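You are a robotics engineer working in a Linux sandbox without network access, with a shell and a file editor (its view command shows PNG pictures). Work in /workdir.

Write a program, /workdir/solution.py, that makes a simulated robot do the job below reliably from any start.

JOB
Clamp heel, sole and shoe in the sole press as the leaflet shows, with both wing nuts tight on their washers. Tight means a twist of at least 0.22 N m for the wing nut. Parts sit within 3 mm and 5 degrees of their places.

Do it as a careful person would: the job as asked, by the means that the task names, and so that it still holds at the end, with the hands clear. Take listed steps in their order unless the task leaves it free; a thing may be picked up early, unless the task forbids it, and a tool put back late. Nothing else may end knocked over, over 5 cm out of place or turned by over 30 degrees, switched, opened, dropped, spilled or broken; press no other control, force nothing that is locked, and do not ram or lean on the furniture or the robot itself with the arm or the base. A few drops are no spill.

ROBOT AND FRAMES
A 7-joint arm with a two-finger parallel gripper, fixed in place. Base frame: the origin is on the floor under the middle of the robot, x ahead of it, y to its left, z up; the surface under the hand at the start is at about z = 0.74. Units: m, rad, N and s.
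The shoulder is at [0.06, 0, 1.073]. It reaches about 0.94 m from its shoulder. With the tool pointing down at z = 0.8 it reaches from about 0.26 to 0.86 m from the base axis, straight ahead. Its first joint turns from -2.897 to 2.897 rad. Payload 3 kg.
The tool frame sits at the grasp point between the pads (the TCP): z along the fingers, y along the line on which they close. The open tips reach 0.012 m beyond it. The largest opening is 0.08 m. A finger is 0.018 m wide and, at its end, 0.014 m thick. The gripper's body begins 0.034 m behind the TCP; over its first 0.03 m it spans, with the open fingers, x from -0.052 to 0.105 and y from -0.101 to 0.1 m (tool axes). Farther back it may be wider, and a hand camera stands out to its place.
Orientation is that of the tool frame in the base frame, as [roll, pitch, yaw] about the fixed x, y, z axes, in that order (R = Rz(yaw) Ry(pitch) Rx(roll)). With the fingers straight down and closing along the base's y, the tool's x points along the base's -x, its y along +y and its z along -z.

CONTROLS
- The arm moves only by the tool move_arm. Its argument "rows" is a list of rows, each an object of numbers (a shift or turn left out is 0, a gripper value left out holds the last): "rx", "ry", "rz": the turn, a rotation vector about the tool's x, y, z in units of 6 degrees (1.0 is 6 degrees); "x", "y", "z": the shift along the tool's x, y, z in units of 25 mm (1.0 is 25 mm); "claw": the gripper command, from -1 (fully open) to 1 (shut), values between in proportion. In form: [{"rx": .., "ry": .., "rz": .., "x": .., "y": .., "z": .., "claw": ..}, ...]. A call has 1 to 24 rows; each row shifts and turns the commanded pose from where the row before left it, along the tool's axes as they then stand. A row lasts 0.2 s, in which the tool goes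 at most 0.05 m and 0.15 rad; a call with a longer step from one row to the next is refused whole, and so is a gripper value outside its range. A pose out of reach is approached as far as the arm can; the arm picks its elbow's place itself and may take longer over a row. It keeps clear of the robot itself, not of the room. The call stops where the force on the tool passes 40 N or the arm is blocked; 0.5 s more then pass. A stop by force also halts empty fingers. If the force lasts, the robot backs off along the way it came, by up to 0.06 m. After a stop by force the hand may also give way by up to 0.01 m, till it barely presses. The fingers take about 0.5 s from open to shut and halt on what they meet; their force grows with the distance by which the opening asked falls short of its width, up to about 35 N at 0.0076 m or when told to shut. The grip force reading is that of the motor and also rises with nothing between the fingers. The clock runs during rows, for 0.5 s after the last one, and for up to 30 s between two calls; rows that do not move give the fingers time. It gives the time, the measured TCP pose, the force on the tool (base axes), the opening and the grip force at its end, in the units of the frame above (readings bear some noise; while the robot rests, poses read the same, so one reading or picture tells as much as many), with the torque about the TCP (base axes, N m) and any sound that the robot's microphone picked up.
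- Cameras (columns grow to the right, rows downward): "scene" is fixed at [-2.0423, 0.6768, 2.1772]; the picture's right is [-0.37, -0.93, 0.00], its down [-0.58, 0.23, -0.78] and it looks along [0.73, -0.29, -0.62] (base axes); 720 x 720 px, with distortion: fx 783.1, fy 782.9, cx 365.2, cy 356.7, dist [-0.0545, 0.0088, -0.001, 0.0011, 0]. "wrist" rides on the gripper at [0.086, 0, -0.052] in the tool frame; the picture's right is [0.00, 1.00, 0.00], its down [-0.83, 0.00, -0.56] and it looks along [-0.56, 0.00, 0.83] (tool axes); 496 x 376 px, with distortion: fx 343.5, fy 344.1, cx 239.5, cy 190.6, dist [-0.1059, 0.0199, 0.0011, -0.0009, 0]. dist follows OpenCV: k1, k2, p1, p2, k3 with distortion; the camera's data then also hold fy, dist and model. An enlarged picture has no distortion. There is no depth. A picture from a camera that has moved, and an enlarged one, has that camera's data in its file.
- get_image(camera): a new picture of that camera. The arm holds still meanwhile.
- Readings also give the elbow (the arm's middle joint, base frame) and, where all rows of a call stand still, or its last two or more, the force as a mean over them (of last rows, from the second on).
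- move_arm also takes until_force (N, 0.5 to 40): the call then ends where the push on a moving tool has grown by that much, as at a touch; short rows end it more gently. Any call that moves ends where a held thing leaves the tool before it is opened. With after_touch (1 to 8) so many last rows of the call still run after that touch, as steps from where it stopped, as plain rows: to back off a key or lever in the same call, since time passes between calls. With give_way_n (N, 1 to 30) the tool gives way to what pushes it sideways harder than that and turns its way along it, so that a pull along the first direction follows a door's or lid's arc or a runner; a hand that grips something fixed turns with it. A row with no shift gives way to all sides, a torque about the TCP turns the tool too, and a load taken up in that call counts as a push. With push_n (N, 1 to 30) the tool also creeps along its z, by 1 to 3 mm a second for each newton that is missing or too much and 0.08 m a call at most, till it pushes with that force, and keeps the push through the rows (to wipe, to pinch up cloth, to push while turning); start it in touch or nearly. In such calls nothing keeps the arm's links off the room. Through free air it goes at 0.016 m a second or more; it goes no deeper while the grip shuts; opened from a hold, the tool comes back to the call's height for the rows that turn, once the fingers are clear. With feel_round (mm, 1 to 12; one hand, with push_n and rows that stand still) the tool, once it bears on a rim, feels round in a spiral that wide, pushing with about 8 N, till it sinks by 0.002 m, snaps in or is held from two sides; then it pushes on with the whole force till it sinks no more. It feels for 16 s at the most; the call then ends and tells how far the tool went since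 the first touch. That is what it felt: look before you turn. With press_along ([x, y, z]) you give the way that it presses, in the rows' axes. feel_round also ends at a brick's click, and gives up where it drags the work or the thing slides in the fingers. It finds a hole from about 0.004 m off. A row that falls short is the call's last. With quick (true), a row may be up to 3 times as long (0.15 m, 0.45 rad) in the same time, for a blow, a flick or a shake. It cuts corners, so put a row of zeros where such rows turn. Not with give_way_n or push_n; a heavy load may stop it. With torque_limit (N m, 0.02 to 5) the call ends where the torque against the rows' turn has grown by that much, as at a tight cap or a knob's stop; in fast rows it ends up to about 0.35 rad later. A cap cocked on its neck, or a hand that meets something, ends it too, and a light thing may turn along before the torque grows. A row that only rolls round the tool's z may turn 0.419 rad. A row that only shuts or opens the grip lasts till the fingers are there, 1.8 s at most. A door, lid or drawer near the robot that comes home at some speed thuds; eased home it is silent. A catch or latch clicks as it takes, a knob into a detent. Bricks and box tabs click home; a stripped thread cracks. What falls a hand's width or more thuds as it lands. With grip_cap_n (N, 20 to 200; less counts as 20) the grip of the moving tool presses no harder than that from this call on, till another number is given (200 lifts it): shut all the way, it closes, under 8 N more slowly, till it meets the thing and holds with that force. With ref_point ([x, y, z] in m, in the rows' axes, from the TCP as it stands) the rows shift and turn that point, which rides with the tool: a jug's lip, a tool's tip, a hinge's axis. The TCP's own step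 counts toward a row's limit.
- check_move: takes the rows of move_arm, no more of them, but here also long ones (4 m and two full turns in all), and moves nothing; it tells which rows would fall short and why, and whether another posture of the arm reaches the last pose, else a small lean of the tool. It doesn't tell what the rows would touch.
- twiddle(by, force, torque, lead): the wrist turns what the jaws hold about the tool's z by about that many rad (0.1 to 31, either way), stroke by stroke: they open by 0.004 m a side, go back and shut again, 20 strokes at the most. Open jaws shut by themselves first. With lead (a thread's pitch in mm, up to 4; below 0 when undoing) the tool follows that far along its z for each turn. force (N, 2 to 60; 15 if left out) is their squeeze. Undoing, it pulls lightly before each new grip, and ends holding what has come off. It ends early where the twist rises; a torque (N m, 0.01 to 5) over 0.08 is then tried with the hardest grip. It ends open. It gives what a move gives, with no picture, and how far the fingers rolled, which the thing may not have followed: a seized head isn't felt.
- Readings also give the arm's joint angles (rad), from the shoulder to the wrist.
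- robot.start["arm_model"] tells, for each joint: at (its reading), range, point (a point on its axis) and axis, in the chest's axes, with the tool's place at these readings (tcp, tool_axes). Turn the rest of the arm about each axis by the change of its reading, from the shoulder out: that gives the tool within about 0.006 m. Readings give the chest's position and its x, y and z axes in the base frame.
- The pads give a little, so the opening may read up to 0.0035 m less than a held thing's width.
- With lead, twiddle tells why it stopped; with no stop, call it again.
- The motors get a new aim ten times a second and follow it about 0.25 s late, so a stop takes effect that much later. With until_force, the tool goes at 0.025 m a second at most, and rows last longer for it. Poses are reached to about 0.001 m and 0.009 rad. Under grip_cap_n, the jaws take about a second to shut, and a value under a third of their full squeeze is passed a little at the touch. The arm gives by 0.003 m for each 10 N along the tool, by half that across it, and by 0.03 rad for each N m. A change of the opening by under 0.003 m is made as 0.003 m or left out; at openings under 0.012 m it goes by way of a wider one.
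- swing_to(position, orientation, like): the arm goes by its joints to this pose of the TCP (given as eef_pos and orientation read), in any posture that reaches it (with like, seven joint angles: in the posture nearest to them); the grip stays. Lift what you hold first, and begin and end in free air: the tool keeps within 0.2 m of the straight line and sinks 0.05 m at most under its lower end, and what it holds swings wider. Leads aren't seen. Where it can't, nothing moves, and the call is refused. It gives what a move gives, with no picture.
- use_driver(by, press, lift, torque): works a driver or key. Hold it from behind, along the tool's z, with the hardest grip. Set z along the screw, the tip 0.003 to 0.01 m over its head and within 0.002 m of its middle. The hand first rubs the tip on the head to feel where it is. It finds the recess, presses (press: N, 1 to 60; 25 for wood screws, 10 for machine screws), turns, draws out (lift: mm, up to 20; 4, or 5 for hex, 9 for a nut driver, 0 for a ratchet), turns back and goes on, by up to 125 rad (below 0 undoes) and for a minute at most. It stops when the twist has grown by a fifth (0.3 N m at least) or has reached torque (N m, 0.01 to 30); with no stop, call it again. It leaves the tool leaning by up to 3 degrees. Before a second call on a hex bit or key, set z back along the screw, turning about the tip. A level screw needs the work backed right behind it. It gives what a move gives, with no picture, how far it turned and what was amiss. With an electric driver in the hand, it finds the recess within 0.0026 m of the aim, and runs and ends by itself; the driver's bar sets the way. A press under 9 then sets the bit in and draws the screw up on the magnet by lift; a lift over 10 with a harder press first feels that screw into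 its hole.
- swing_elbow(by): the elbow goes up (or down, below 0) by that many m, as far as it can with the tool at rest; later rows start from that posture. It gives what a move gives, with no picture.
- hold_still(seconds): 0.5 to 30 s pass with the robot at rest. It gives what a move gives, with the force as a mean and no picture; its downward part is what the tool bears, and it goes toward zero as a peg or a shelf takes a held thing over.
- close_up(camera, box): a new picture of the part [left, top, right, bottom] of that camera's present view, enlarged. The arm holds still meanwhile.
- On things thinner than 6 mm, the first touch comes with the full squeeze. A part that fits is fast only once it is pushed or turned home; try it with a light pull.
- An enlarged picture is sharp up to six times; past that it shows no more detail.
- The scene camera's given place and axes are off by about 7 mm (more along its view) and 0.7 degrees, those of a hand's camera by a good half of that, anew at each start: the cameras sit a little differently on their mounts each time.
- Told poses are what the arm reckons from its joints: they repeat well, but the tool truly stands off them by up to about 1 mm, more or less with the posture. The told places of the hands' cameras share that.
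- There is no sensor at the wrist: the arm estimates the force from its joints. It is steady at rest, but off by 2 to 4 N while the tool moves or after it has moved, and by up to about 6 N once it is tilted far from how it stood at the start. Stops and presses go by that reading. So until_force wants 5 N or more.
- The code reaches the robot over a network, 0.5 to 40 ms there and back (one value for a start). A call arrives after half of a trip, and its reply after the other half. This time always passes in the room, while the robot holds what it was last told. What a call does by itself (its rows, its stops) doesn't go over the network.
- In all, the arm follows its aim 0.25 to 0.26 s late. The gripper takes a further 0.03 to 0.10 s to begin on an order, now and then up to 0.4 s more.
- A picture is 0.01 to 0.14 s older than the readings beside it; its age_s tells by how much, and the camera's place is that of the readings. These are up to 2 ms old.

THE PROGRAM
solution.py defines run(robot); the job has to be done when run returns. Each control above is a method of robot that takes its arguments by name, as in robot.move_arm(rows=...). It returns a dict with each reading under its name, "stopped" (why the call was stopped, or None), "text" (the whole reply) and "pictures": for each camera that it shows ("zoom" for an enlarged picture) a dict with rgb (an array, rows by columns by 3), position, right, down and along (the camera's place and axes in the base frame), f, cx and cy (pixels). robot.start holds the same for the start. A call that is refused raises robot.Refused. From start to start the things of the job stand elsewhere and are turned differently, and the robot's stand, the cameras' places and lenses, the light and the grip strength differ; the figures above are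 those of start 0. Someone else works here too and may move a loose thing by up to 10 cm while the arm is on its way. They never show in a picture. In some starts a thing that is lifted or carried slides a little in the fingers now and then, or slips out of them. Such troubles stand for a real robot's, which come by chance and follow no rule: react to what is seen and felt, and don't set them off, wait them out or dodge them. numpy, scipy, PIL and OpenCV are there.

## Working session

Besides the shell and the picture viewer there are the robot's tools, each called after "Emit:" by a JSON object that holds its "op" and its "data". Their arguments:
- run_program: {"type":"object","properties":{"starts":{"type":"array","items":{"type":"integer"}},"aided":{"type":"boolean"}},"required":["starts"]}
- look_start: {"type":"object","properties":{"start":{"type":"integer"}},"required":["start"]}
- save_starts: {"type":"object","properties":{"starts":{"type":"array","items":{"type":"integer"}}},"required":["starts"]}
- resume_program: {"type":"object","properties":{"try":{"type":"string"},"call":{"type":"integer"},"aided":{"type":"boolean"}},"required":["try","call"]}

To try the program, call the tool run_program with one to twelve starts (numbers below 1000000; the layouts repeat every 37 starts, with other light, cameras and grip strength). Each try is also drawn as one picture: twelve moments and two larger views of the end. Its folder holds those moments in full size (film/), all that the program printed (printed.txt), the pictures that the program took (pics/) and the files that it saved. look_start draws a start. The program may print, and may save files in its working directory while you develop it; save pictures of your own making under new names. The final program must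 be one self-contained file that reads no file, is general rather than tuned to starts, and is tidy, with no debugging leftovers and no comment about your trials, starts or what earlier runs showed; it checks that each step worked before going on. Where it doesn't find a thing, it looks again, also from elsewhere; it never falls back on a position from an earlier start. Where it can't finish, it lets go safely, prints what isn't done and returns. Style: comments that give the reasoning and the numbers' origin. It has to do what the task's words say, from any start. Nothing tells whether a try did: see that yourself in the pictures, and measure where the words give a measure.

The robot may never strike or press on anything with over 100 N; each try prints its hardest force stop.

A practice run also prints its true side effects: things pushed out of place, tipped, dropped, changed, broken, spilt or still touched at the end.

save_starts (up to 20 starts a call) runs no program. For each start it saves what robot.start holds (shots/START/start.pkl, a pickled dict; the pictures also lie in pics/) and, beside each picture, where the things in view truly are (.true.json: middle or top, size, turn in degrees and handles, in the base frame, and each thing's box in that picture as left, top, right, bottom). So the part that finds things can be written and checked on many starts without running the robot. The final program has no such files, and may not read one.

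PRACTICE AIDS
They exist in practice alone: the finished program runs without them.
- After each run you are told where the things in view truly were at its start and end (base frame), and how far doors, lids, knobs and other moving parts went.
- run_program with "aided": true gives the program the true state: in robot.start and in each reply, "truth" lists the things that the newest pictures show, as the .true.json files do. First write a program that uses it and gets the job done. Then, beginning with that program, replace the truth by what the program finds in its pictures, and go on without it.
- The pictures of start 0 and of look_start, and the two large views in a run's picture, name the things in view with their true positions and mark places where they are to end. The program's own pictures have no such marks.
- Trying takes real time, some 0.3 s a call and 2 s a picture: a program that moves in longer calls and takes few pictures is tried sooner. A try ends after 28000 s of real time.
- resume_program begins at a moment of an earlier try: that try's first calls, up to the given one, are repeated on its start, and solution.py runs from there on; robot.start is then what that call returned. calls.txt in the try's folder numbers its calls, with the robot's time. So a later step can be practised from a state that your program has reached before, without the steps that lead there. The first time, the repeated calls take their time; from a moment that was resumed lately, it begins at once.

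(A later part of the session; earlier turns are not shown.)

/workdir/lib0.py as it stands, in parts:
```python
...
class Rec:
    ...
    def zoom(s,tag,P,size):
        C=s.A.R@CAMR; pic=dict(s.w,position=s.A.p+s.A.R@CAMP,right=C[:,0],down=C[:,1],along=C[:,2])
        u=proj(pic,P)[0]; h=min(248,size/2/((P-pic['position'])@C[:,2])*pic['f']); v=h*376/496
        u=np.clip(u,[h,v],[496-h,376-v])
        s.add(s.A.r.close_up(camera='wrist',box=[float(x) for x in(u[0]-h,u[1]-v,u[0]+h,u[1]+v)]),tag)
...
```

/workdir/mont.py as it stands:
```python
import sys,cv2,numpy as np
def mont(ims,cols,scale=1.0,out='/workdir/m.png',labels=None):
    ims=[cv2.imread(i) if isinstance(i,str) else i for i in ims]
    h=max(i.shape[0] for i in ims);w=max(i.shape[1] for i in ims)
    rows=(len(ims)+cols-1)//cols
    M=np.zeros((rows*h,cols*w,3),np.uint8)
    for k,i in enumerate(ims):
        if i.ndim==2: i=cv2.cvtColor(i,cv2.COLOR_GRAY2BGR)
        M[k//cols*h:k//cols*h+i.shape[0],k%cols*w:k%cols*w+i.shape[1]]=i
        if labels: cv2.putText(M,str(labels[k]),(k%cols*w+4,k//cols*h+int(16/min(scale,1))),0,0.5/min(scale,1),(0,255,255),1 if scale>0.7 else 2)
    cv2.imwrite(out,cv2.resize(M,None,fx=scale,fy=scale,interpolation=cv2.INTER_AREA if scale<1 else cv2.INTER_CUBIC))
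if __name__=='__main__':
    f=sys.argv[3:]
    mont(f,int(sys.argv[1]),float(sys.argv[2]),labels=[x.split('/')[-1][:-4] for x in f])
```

Emit:
{"op": "run_program", "data": {"starts": [135,136,137,138,139,140,141,142,143,144,145,146], "aided": false}}

```text
start 135: the program ran to its end; ended at 2050 s after 1011 calls; force stops 1, the hardest at 44 N; side effects: none; picture: runs/044_start135/film.png
truly, at the start (base frame, m): heel block middle [0.708, 0.3, 0.764], turned 164.0 degrees; leather sole middle [0.231, 0.663, 0.76], turned 45.0 degrees; small patent shoe middle [0.312, 0.582, 0.784], turned 45.0 degrees; press bar middle [0.449, 0.354, 0.765], turned 142.0 degrees; press washer middle [0.783, 0.21, 0.758], turned -45.0 degrees; press washer middle [0.74, 0.168, 0.758], turned -45.0 degrees; wing nut middle [0.59, 0.17, 0.76], turned 153.0 degrees; wing nut middle [0.7, 0.079, 0.76], turned -75.0 degrees
truly, at the end (base frame, m): heel block middle [0.47, 0.508, 0.771], turned -46.0 degrees; leather sole middle [0.532, 0.446, 0.782], turned -45.0 degrees; small patent shoe middle [0.532, 0.446, 0.82], turned -45.0 degrees; press bar middle [0.531, 0.445, 0.848], turned -45.0 degrees; press washer middle [0.425, 0.552, 0.882], turned 172.0 degrees; wing nut middle [0.637, 0.341, 0.896], turned -165.0 degrees; wing nut middle [0.425, 0.553, 0.895], turned -60.0 degrees; sole press middle [0.531, 0.447, 0.821], turned -45.0 degrees; press board middle [0.489, 0.405, 0.772], turned -45.0 degrees; sole press leaflet middle [0.766, 0.563, 0.873], turned -46.0 degrees
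Trying again: a move was stopped in row 6: the held thing left the tool.
Trying again: the heel is no longer where it was.
Trying again: a move was stopped in row 22: the held thing left the tool.
Trying again: a move was stopped in row 24: the held thing left the tool.
Trying again: a move was stopped in row 24: the held thing left the tool.
Trying again: the bar did not come out.
Trying again: the bar did not come out.

start 136: the program ran to its end; ended at 1250 s after 651 calls; force stops 0; side effects: none; picture: runs/044_start136/film.png
truly, at the start (base frame, m): heel block middle [0.633, 0.332, 0.764], turned -15.0 degrees; leather sole middle [0.125, 0.698, 0.76], turned 45.0 degrees; small patent shoe middle [0.217, 0.608, 0.784], turned -130.0 degrees; press bar middle [0.305, 0.362, 0.789], turned -45.0 degrees; press washer middle [0.677, 0.245, 0.758], turned -45.0 degrees; press washer middle [0.634, 0.203, 0.758], turned -45.0 degrees; wing nut middle [0.552, 0.238, 0.76], turned -33.0 degrees; wing nut middle [0.577, 0.175, 0.76], turned 68.0 degrees; press board middle [0.383, 0.44, 0.772], turned -45.0 degrees; sole press middle [0.426, 0.482, 0.821], turned -45.0 degrees; sole press leaflet middle [0.655, 0.656, 0.873], turned -54.0 degrees
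truly, at the end (base frame, m): heel block middle [0.363, 0.543, 0.771], turned -44.0 degrees; leather sole middle [0.425, 0.482, 0.782], turned -45.0 degrees; small patent shoe middle [0.424, 0.482, 0.82], turned -45.0 degrees; press bar middle [0.426, 0.481, 0.848], turned -45.0 degrees; press washer middle [0.319, 0.587, 0.882], turned -71.0 degrees; wing nut middle [0.532, 0.376, 0.896], turned -134.0 degrees; wing nut middle [0.319, 0.588, 0.895], turned 99.0 degrees; sole press middle [0.425, 0.482, 0.821], turned -45.0 degrees; press board middle [0.383, 0.44, 0.772], turned -45.0 degrees; sole press leaflet middle [0.655, 0.656, 0.873], turned -54.0 degrees
Trying again: a move was stopped in row 15: the held thing left the tool.
Trying again: the shoe is no longer where it was.

start 137: the program ran to its end; ended at 1254 s after 649 calls; force stops 0; side effects: none; picture: runs/044_start137/film.png
truly, at the start (base frame, m): heel block middle [0.612, 0.253, 0.757], turned 41.0 degrees; leather sole middle [0.089, 0.592, 0.76], turned 45.0 degrees; small patent shoe middle [0.171, 0.511, 0.784], turned 45.0 degrees; press bar middle [0.357, 0.152, 0.765], turned 136.0 degrees; press washer middle [0.599, 0.097, 0.758], turned -45.0 degrees; wing nut middle [0.535, 0.151, 0.76], turned -37.0 degrees; wing nut middle [0.577, 0.0, 0.76], turned 2.0 degrees; press board middle [0.348, 0.334, 0.772], turned -45.0 degrees; sole press middle [0.39, 0.376, 0.821], turned -45.0 degrees
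truly, at the end (base frame, m): heel block middle [0.329, 0.438, 0.771], turned -46.0 degrees; leather sole middle [0.391, 0.377, 0.782], turned -45.0 degrees; small patent shoe middle [0.39, 0.375, 0.82], turned -45.0 degrees; press bar middle [0.39, 0.375, 0.848], turned -45.0 degrees; press washer middle [0.495, 0.27, 0.883], turned -90.0 degrees; wing nut middle [0.496, 0.269, 0.896], turned -164.0 degrees; wing nut middle [0.284, 0.482, 0.895], turned 125.0 degrees; sole press middle [0.39, 0.376, 0.821], turned -45.0 degrees; press board middle [0.348, 0.334, 0.772], turned -45.0 degrees; sole press leaflet middle [0.617, 0.52, 0.873], turned -36.0 degrees
Trying again: the wing nut at the toe is not on its stud.

start 138: the program ran to its end; ended at 1309 s after 715 calls; force stops 0; side effects: none; picture: runs/044_start138/film.png
truly, at the start (base frame, m): heel block middle [0.581, 0.2, 0.765], turned 45.0 degrees; leather sole middle [0.089, 0.592, 0.76], turned 45.0 degrees; small patent shoe middle [0.171, 0.511, 0.784], turned 45.0 degrees; press bar middle [0.301, 0.262, 0.765], turned 130.0 degrees; press washer middle [0.641, 0.14, 0.758], turned -45.0 degrees; press washer middle [0.599, 0.097, 0.758], turned -45.0 degrees; wing nut middle [0.426, 0.065, 0.76], turned -178.0 degrees; wing nut middle [0.672, 0.198, 0.76], turned 82.0 degrees; sole press middle [0.39, 0.376, 0.821], turned -45.0 degrees; press board middle [0.348, 0.334, 0.772], turned -45.0 degrees; sole press leaflet middle [0.56, 0.576, 0.873], turned -51.0 degrees
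truly, at the end (base frame, m): heel block middle [0.329, 0.439, 0.771], turned -45.0 degrees; leather sole middle [0.391, 0.376, 0.782], turned -45.0 degrees; small patent shoe middle [0.392, 0.376, 0.82], turned -45.0 degrees; press bar middle [0.389, 0.377, 0.848], turned -45.0 degrees; press washer middle [0.284, 0.482, 0.882], turned -48.0 degrees; wing nut middle [0.285, 0.483, 0.895], turned -107.0 degrees; wing nut middle [0.497, 0.27, 0.896], turned -124.0 degrees; sole press middle [0.391, 0.376, 0.821], turned -45.0 degrees; press board middle [0.348, 0.334, 0.772], turned -45.0 degrees; sole press leaflet middle [0.56, 0.576, 0.873], turned -51.0 degrees

start 139: the program ran to its end; ended at 1183 s after 642 calls; force stops 0; side effects: none; picture: runs/044_start139/film.png
truly, at the start (base frame, m): heel block middle [0.757, 0.235, 0.765], turned 45.0 degrees; leather sole middle [0.266, 0.628, 0.76], turned 45.0 degrees; small patent shoe middle [0.347, 0.546, 0.784], turned 45.0 degrees; press bar middle [0.447, 0.292, 0.789], turned -45.0 degrees; press washer middle [0.818, 0.175, 0.758], turned -45.0 degrees; press washer middle [0.776, 0.133, 0.758], turned -45.0 degrees; wing nut middle [0.665, 0.154, 0.76], turned -104.0 degrees; wing nut middle [0.728, 0.037, 0.76], turned -162.0 degrees
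truly, at the end (base frame, m): heel block middle [0.506, 0.475, 0.771], turned -45.0 degrees; leather sole middle [0.567, 0.412, 0.782], turned -45.0 degrees; small patent shoe middle [0.568, 0.411, 0.82], turned -45.0 degrees; press bar middle [0.568, 0.411, 0.848], turned -45.0 degrees; press washer middle [0.461, 0.517, 0.882], turned -92.0 degrees; wing nut middle [0.461, 0.518, 0.895], turned -67.0 degrees; wing nut middle [0.673, 0.305, 0.895], turned 4.0 degrees; sole press middle [0.567, 0.412, 0.821], turned -45.0 degrees; press board middle [0.525, 0.369, 0.772], turned -45.0 degrees; sole press leaflet middle [0.803, 0.57, 0.873], turned -32.0 degrees
Trying again: a move was stopped in row 21: the held thing left the tool.

start 140: the program ran to its end; ended at 1275 s after 670 calls; force stops 0; side effects: none; picture: runs/044_start140/film.png
truly, at the start (base frame, m): heel block middle [0.722, 0.271, 0.765], turned 45.0 degrees; leather sole middle [0.231, 0.663, 0.76], turned 45.0 degrees; small patent shoe middle [0.305, 0.597, 0.784], turned -131.0 degrees; press bar middle [0.397, 0.336, 0.765], turned -19.0 degrees; press washer middle [0.783, 0.21, 0.758], turned -45.0 degrees; press washer middle [0.74, 0.168, 0.758], turned -45.0 degrees; wing nut middle [0.645, 0.186, 0.76], turned -15.0 degrees; wing nut middle [0.851, 0.261, 0.76], turned 27.0 degrees
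truly, at the end (base frame, m): heel block middle [0.471, 0.51, 0.771], turned -45.0 degrees; leather sole middle [0.532, 0.447, 0.782], turned -45.0 degrees; small patent shoe middle [0.532, 0.448, 0.82], turned -45.0 degrees; press bar middle [0.532, 0.446, 0.848], turned -45.0 degrees; press washer middle [0.425, 0.552, 0.882], turned -56.0 degrees; wing nut middle [0.426, 0.553, 0.895], turned 148.0 degrees; wing nut middle [0.637, 0.341, 0.895], turned 0.0 degrees; sole press middle [0.531, 0.447, 0.821], turned -45.0 degrees; press board middle [0.489, 0.405, 0.772], turned -45.0 degrees; sole press leaflet middle [0.701, 0.617, 0.873], turned -45.0 degrees

start 141: the program ran to its end; ended at 1308 s after 698 calls; force stops 0; side effects: none; picture: runs/044_start141/film.png
truly, at the start (base frame, m): heel block middle [0.632, 0.265, 0.763], turned -70.0 degrees; leather sole middle [0.125, 0.628, 0.76], turned 45.0 degrees; small patent shoe middle [0.206, 0.546, 0.784], turned 45.0 degrees; press bar middle [0.402, 0.227, 0.765], turned 124.0 degrees; press washer middle [0.677, 0.175, 0.758], turned -45.0 degrees; press washer middle [0.634, 0.132, 0.758], turned -45.0 degrees; wing nut middle [0.625, -0.028, 0.747], turned 41.0 degrees; wing nut middle [0.712, 0.197, 0.76], turned 151.0 degrees; press board middle [0.383, 0.369, 0.772], turned -45.0 degrees; sole press middle [0.426, 0.412, 0.821], turned -45.0 degrees
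truly, at the end (base frame, m): heel block middle [0.364, 0.473, 0.771], turned -46.0 degrees; leather sole middle [0.425, 0.412, 0.782], turned -45.0 degrees; small patent shoe middle [0.425, 0.412, 0.82], turned -45.0 degrees; press bar middle [0.425, 0.413, 0.848], turned -45.0 degrees; press washer middle [0.319, 0.518, 0.882], turned -62.0 degrees; wing nut middle [0.531, 0.306, 0.896], turned 47.0 degrees; wing nut middle [0.319, 0.518, 0.895], turned 80.0 degrees; sole press middle [0.425, 0.412, 0.821], turned -45.0 degrees; press board middle [0.383, 0.369, 0.772], turned -45.0 degrees; sole press leaflet middle [0.629, 0.618, 0.873], turned -47.0 degrees

start 142: the program ran to its end; ended at 1147 s after 628 calls; force stops 0; side effects: none; picture: runs/044_start142/film.png
truly, at the start (base frame, m): heel block middle [0.616, 0.306, 0.765], turned 45.0 degrees; leather sole middle [0.125, 0.698, 0.76], turned 45.0 degrees; small patent shoe middle [0.206, 0.617, 0.784], turned 45.0 degrees; press bar middle [0.305, 0.362, 0.789], turned -45.0 degrees; press washer middle [0.677, 0.245, 0.758], turned -45.0 degrees; press washer middle [0.634, 0.203, 0.758], turned -45.0 degrees; wing nut middle [0.67, 0.116, 0.753], turned 176.0 degrees; wing nut middle [0.54, 0.148, 0.76], turned -31.0 degrees; sole press middle [0.426, 0.482, 0.821], turned -45.0 degrees; press board middle [0.383, 0.44, 0.772], turned -45.0 degrees; sole press leaflet middle [0.625, 0.692, 0.873], turned -38.0 degrees
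truly, at the end (base frame, m): heel block middle [0.364, 0.544, 0.771], turned -45.0 degrees; leather sole middle [0.425, 0.482, 0.782], turned -45.0 degrees; small patent shoe middle [0.425, 0.481, 0.82], turned -45.0 degrees; press bar middle [0.426, 0.481, 0.848], turned -45.0 degrees; press washer middle [0.318, 0.587, 0.882], turned -45.0 degrees; wing nut middle [0.531, 0.376, 0.896], turned 50.0 degrees; wing nut middle [0.319, 0.588, 0.895], turned 99.0 degrees; sole press middle [0.425, 0.482, 0.821], turned -45.0 degrees; press board middle [0.383, 0.44, 0.772], turned -45.0 degrees; sole press leaflet middle [0.625, 0.692, 0.873], turned -38.0 degrees

start 143: the program ran to its end; ended at 1600 s after 826 calls; force stops 0; side effects: none; picture: runs/044_start143/film.png
truly, at the start (base frame, m): heel block middle [0.757, 0.306, 0.765], turned 45.0 degrees; leather sole middle [0.266, 0.698, 0.76], turned 45.0 degrees; small patent shoe middle [0.348, 0.617, 0.784], turned 45.0 degrees; press bar middle [0.462, 0.423, 0.769], turned -45.0 degrees; press washer middle [0.818, 0.245, 0.758], turned -45.0 degrees; press washer middle [0.776, 0.203, 0.758], turned -45.0 degrees; wing nut middle [0.665, 0.236, 0.76], turned 50.0 degrees; wing nut middle [0.767, 0.115, 0.76], turned 70.0 degrees
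truly, at the end (base frame, m): heel block middle [0.506, 0.545, 0.771], turned -45.0 degrees; leather sole middle [0.568, 0.482, 0.782], turned -46.0 degrees; small patent shoe middle [0.568, 0.482, 0.82], turned -45.0 degrees; press bar middle [0.567, 0.482, 0.848], turned -45.0 degrees; press washer middle [0.674, 0.377, 0.883], turned -93.0 degrees; press washer middle [0.462, 0.588, 0.883], turned -39.0 degrees; wing nut middle [0.461, 0.588, 0.895], turned -134.0 degrees; wing nut middle [0.673, 0.376, 0.895], turned -81.0 degrees; sole press middle [0.567, 0.482, 0.821], turned -45.0 degrees; sole press leaflet middle [0.647, 0.752, 0.873], turned -37.0 degrees; press board middle [0.525, 0.44, 0.772], turned -45.0 degrees
Trying again: a move was stopped in row 10: the held thing left the tool.
Trying again: the fingers missed the washer at the toe.
Trying again: the fingers missed the washer at the toe.
Trying again: a move was stopped in row 24: the held thing left the tool.
Trying again: the wing nut at the toe can't be taken as it lies.
Trying again: the wing nut at the toe can't be taken as it lies.

start 144: the program ran to its end; ended at 1236 s after 642 calls; force stops 0; side effects: none; picture: runs/044_start144/film.png
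truly, at the start (base frame, m): heel block middle [0.71, 0.248, 0.757], turned 118.0 degrees; leather sole middle [0.16, 0.592, 0.76], turned 45.0 degrees; small patent shoe middle [0.242, 0.511, 0.784], turned 45.0 degrees; press bar middle [0.346, 0.266, 0.765], turned -45.0 degrees; press washer middle [0.67, 0.097, 0.758], turned -45.0 degrees; wing nut middle [0.543, 0.141, 0.76], turned 100.0 degrees; wing nut middle [0.682, 0.043, 0.76], turned -141.0 degrees; sole press middle [0.461, 0.376, 0.821], turned -45.0 degrees; press board middle [0.419, 0.334, 0.772], turned -45.0 degrees; sole press leaflet middle [0.703, 0.535, 0.873], turned -45.0 degrees
truly, at the end (base frame, m): heel block middle [0.399, 0.438, 0.771], turned -45.0 degrees; leather sole middle [0.461, 0.376, 0.782], turned -45.0 degrees; small patent shoe middle [0.461, 0.376, 0.82], turned -44.0 degrees; press bar middle [0.461, 0.376, 0.848], turned -45.0 degrees; press washer middle [0.566, 0.269, 0.883], turned -97.0 degrees; wing nut middle [0.355, 0.482, 0.895], turned 33.0 degrees; wing nut middle [0.567, 0.27, 0.896], turned 89.0 degrees; sole press middle [0.461, 0.376, 0.821], turned -45.0 degrees; press board middle [0.419, 0.334, 0.772], turned -45.0 degrees; sole press leaflet middle [0.703, 0.535, 0.873], turned -45.0 degrees

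start 145: the program ran to its end; ended at 1402 s after 727 calls; force stops 0; side effects: none; picture: runs/044_start145/film.png
truly, at the start (base frame, m): heel block middle [0.752, 0.339, 0.757], turned 179.0 degrees; leather sole middle [0.231, 0.663, 0.76], turned 45.0 degrees; small patent shoe middle [0.312, 0.582, 0.784], turned 45.0 degrees; press bar middle [0.411, 0.327, 0.789], turned -45.0 degrees; press washer middle [0.783, 0.21, 0.758], turned -45.0 degrees; press washer middle [0.74, 0.168, 0.758], turned -45.0 degrees; wing nut middle [0.546, 0.123, 0.76], turned 45.0 degrees; wing nut middle [0.708, 0.235, 0.76], turned -34.0 degrees
truly, at the end (base frame, m): heel block middle [0.471, 0.509, 0.771], turned -46.0 degrees; leather sole middle [0.532, 0.447, 0.782], turned -45.0 degrees; small patent shoe middle [0.531, 0.447, 0.82], turned -45.0 degrees; press bar middle [0.532, 0.446, 0.848], turned -45.0 degrees; press washer middle [0.637, 0.34, 0.883], turned -100.0 degrees; press washer middle [0.425, 0.552, 0.882], turned -42.0 degrees; wing nut middle [0.637, 0.34, 0.896], turned -151.0 degrees; wing nut middle [0.426, 0.553, 0.895], turned -91.0 degrees; sole press middle [0.532, 0.447, 0.821], turned -45.0 degrees; press board middle [0.489, 0.405, 0.772], turned -45.0 degrees; sole press leaflet middle [0.697, 0.68, 0.873], turned -56.0 degrees
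Trying again: a move was stopped in row 6: the held thing left the tool.
Trying again: a move was stopped in row 16: the held thing left the tool.

start 146: the program ran to its end; ended at 1352 s after 758 calls; force stops 0; side effects: none; picture: runs/044_start146/film.png
truly, at the start (base frame, m): heel block middle [0.705, 0.297, 0.763], turned -98.0 degrees; leather sole middle [0.231, 0.663, 0.76], turned 45.0 degrees; small patent shoe middle [0.272, 0.528, 0.784], turned -129.0 degrees; press bar middle [0.412, 0.327, 0.789], turned -45.0 degrees; press washer middle [0.74, 0.168, 0.758], turned -45.0 degrees; wing nut middle [0.547, 0.138, 0.76], turned -136.0 degrees; wing nut middle [0.704, 0.095, 0.76], turned 57.0 degrees; press board middle [0.489, 0.404, 0.772], turned -45.0 degrees
truly, at the end (base frame, m): heel block middle [0.47, 0.509, 0.771], turned -45.0 degrees; leather sole middle [0.533, 0.447, 0.782], turned -45.0 degrees; small patent shoe middle [0.532, 0.447, 0.82], turned -45.0 degrees; press bar middle [0.532, 0.445, 0.848], turned -45.0 degrees; press washer middle [0.426, 0.552, 0.882], turned -40.0 degrees; wing nut middle [0.638, 0.34, 0.896], turned -125.0 degrees; wing nut middle [0.426, 0.553, 0.895], turned 68.0 degrees; sole press middle [0.532, 0.446, 0.821], turned -45.0 degrees; press board middle [0.49, 0.405, 0.772], turned -45.0 degrees; sole press leaflet middle [0.733, 0.624, 0.873], turned -53.0 degrees
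Trying again: a move was stopped in row 22: the held thing left the tool.
Trying again: a move was stopped in row 9: the held thing left the tool.
```

```bash
cd /workdir && cmp solution.py runs/044_start146/solution.py && echo same && grep -n "print(" solution.py && grep -c "left the tool" runs/044*/printed.txt | cut -c15- | tr '\n' ' '; grep -l "Not done\|Giving up" runs/044*/printed.txt runs/039*/printed.txt; python - <<'E'
import glob,cv2,re
from mont import mont
ims=[]
for s in range(135,147):
    F=sorted(glob.glob('runs/044_start%d/pics/*zoom.png'%s),key=lambda f:int(f.split('/')[-1].split('_')[0]))
    for f in F[-2:]:
        im=cv2.resize(cv2.imread(f),(248,188));cv2.putText(im,str(s),(4,18),0,0.6,(0,0,255),2);ims.append(im)
mont(ims,6,1)
E
```

```text
same
535:def footprint(shape, rest):
585:        groups = footprint(shape, rest)
1755:                print(f"Trying again: {mishap}.")
1905:            print(f"Trying again: {mishap}.")
1907:            print(f"Giving up: {reason}.")
1912:    print(f"Not done: {', '.join(left)}.")
135/printed.txt:4 136/printed.txt:1 137/printed.txt:0 138/printed.txt:0 139/printed.txt:1 140/printed.txt:0 141/printed.txt:0 142/printed.txt:0 143/printed.txt:2 144/printed.txt:0 145/printed.txt:2 146/printed.txt:2 
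```

View /workdir/m.png

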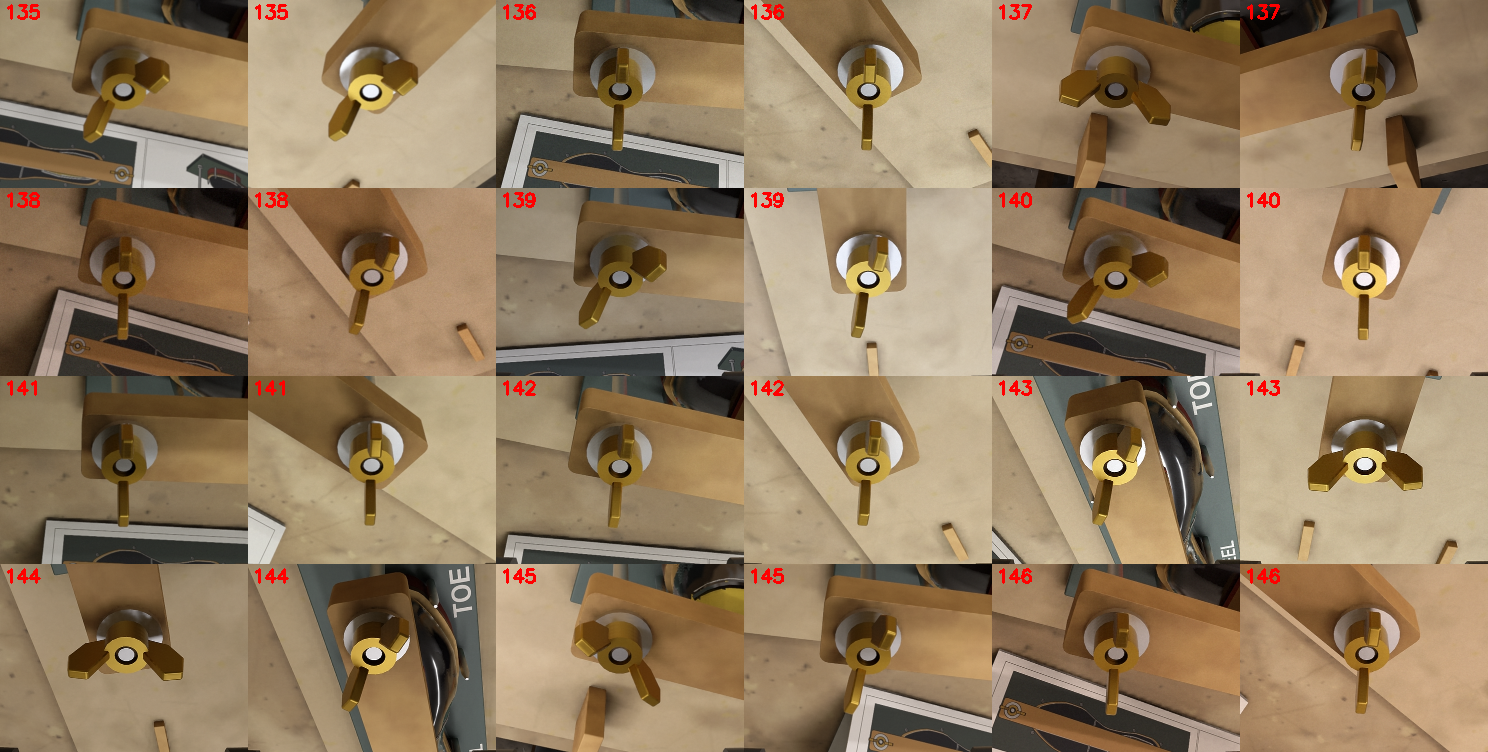

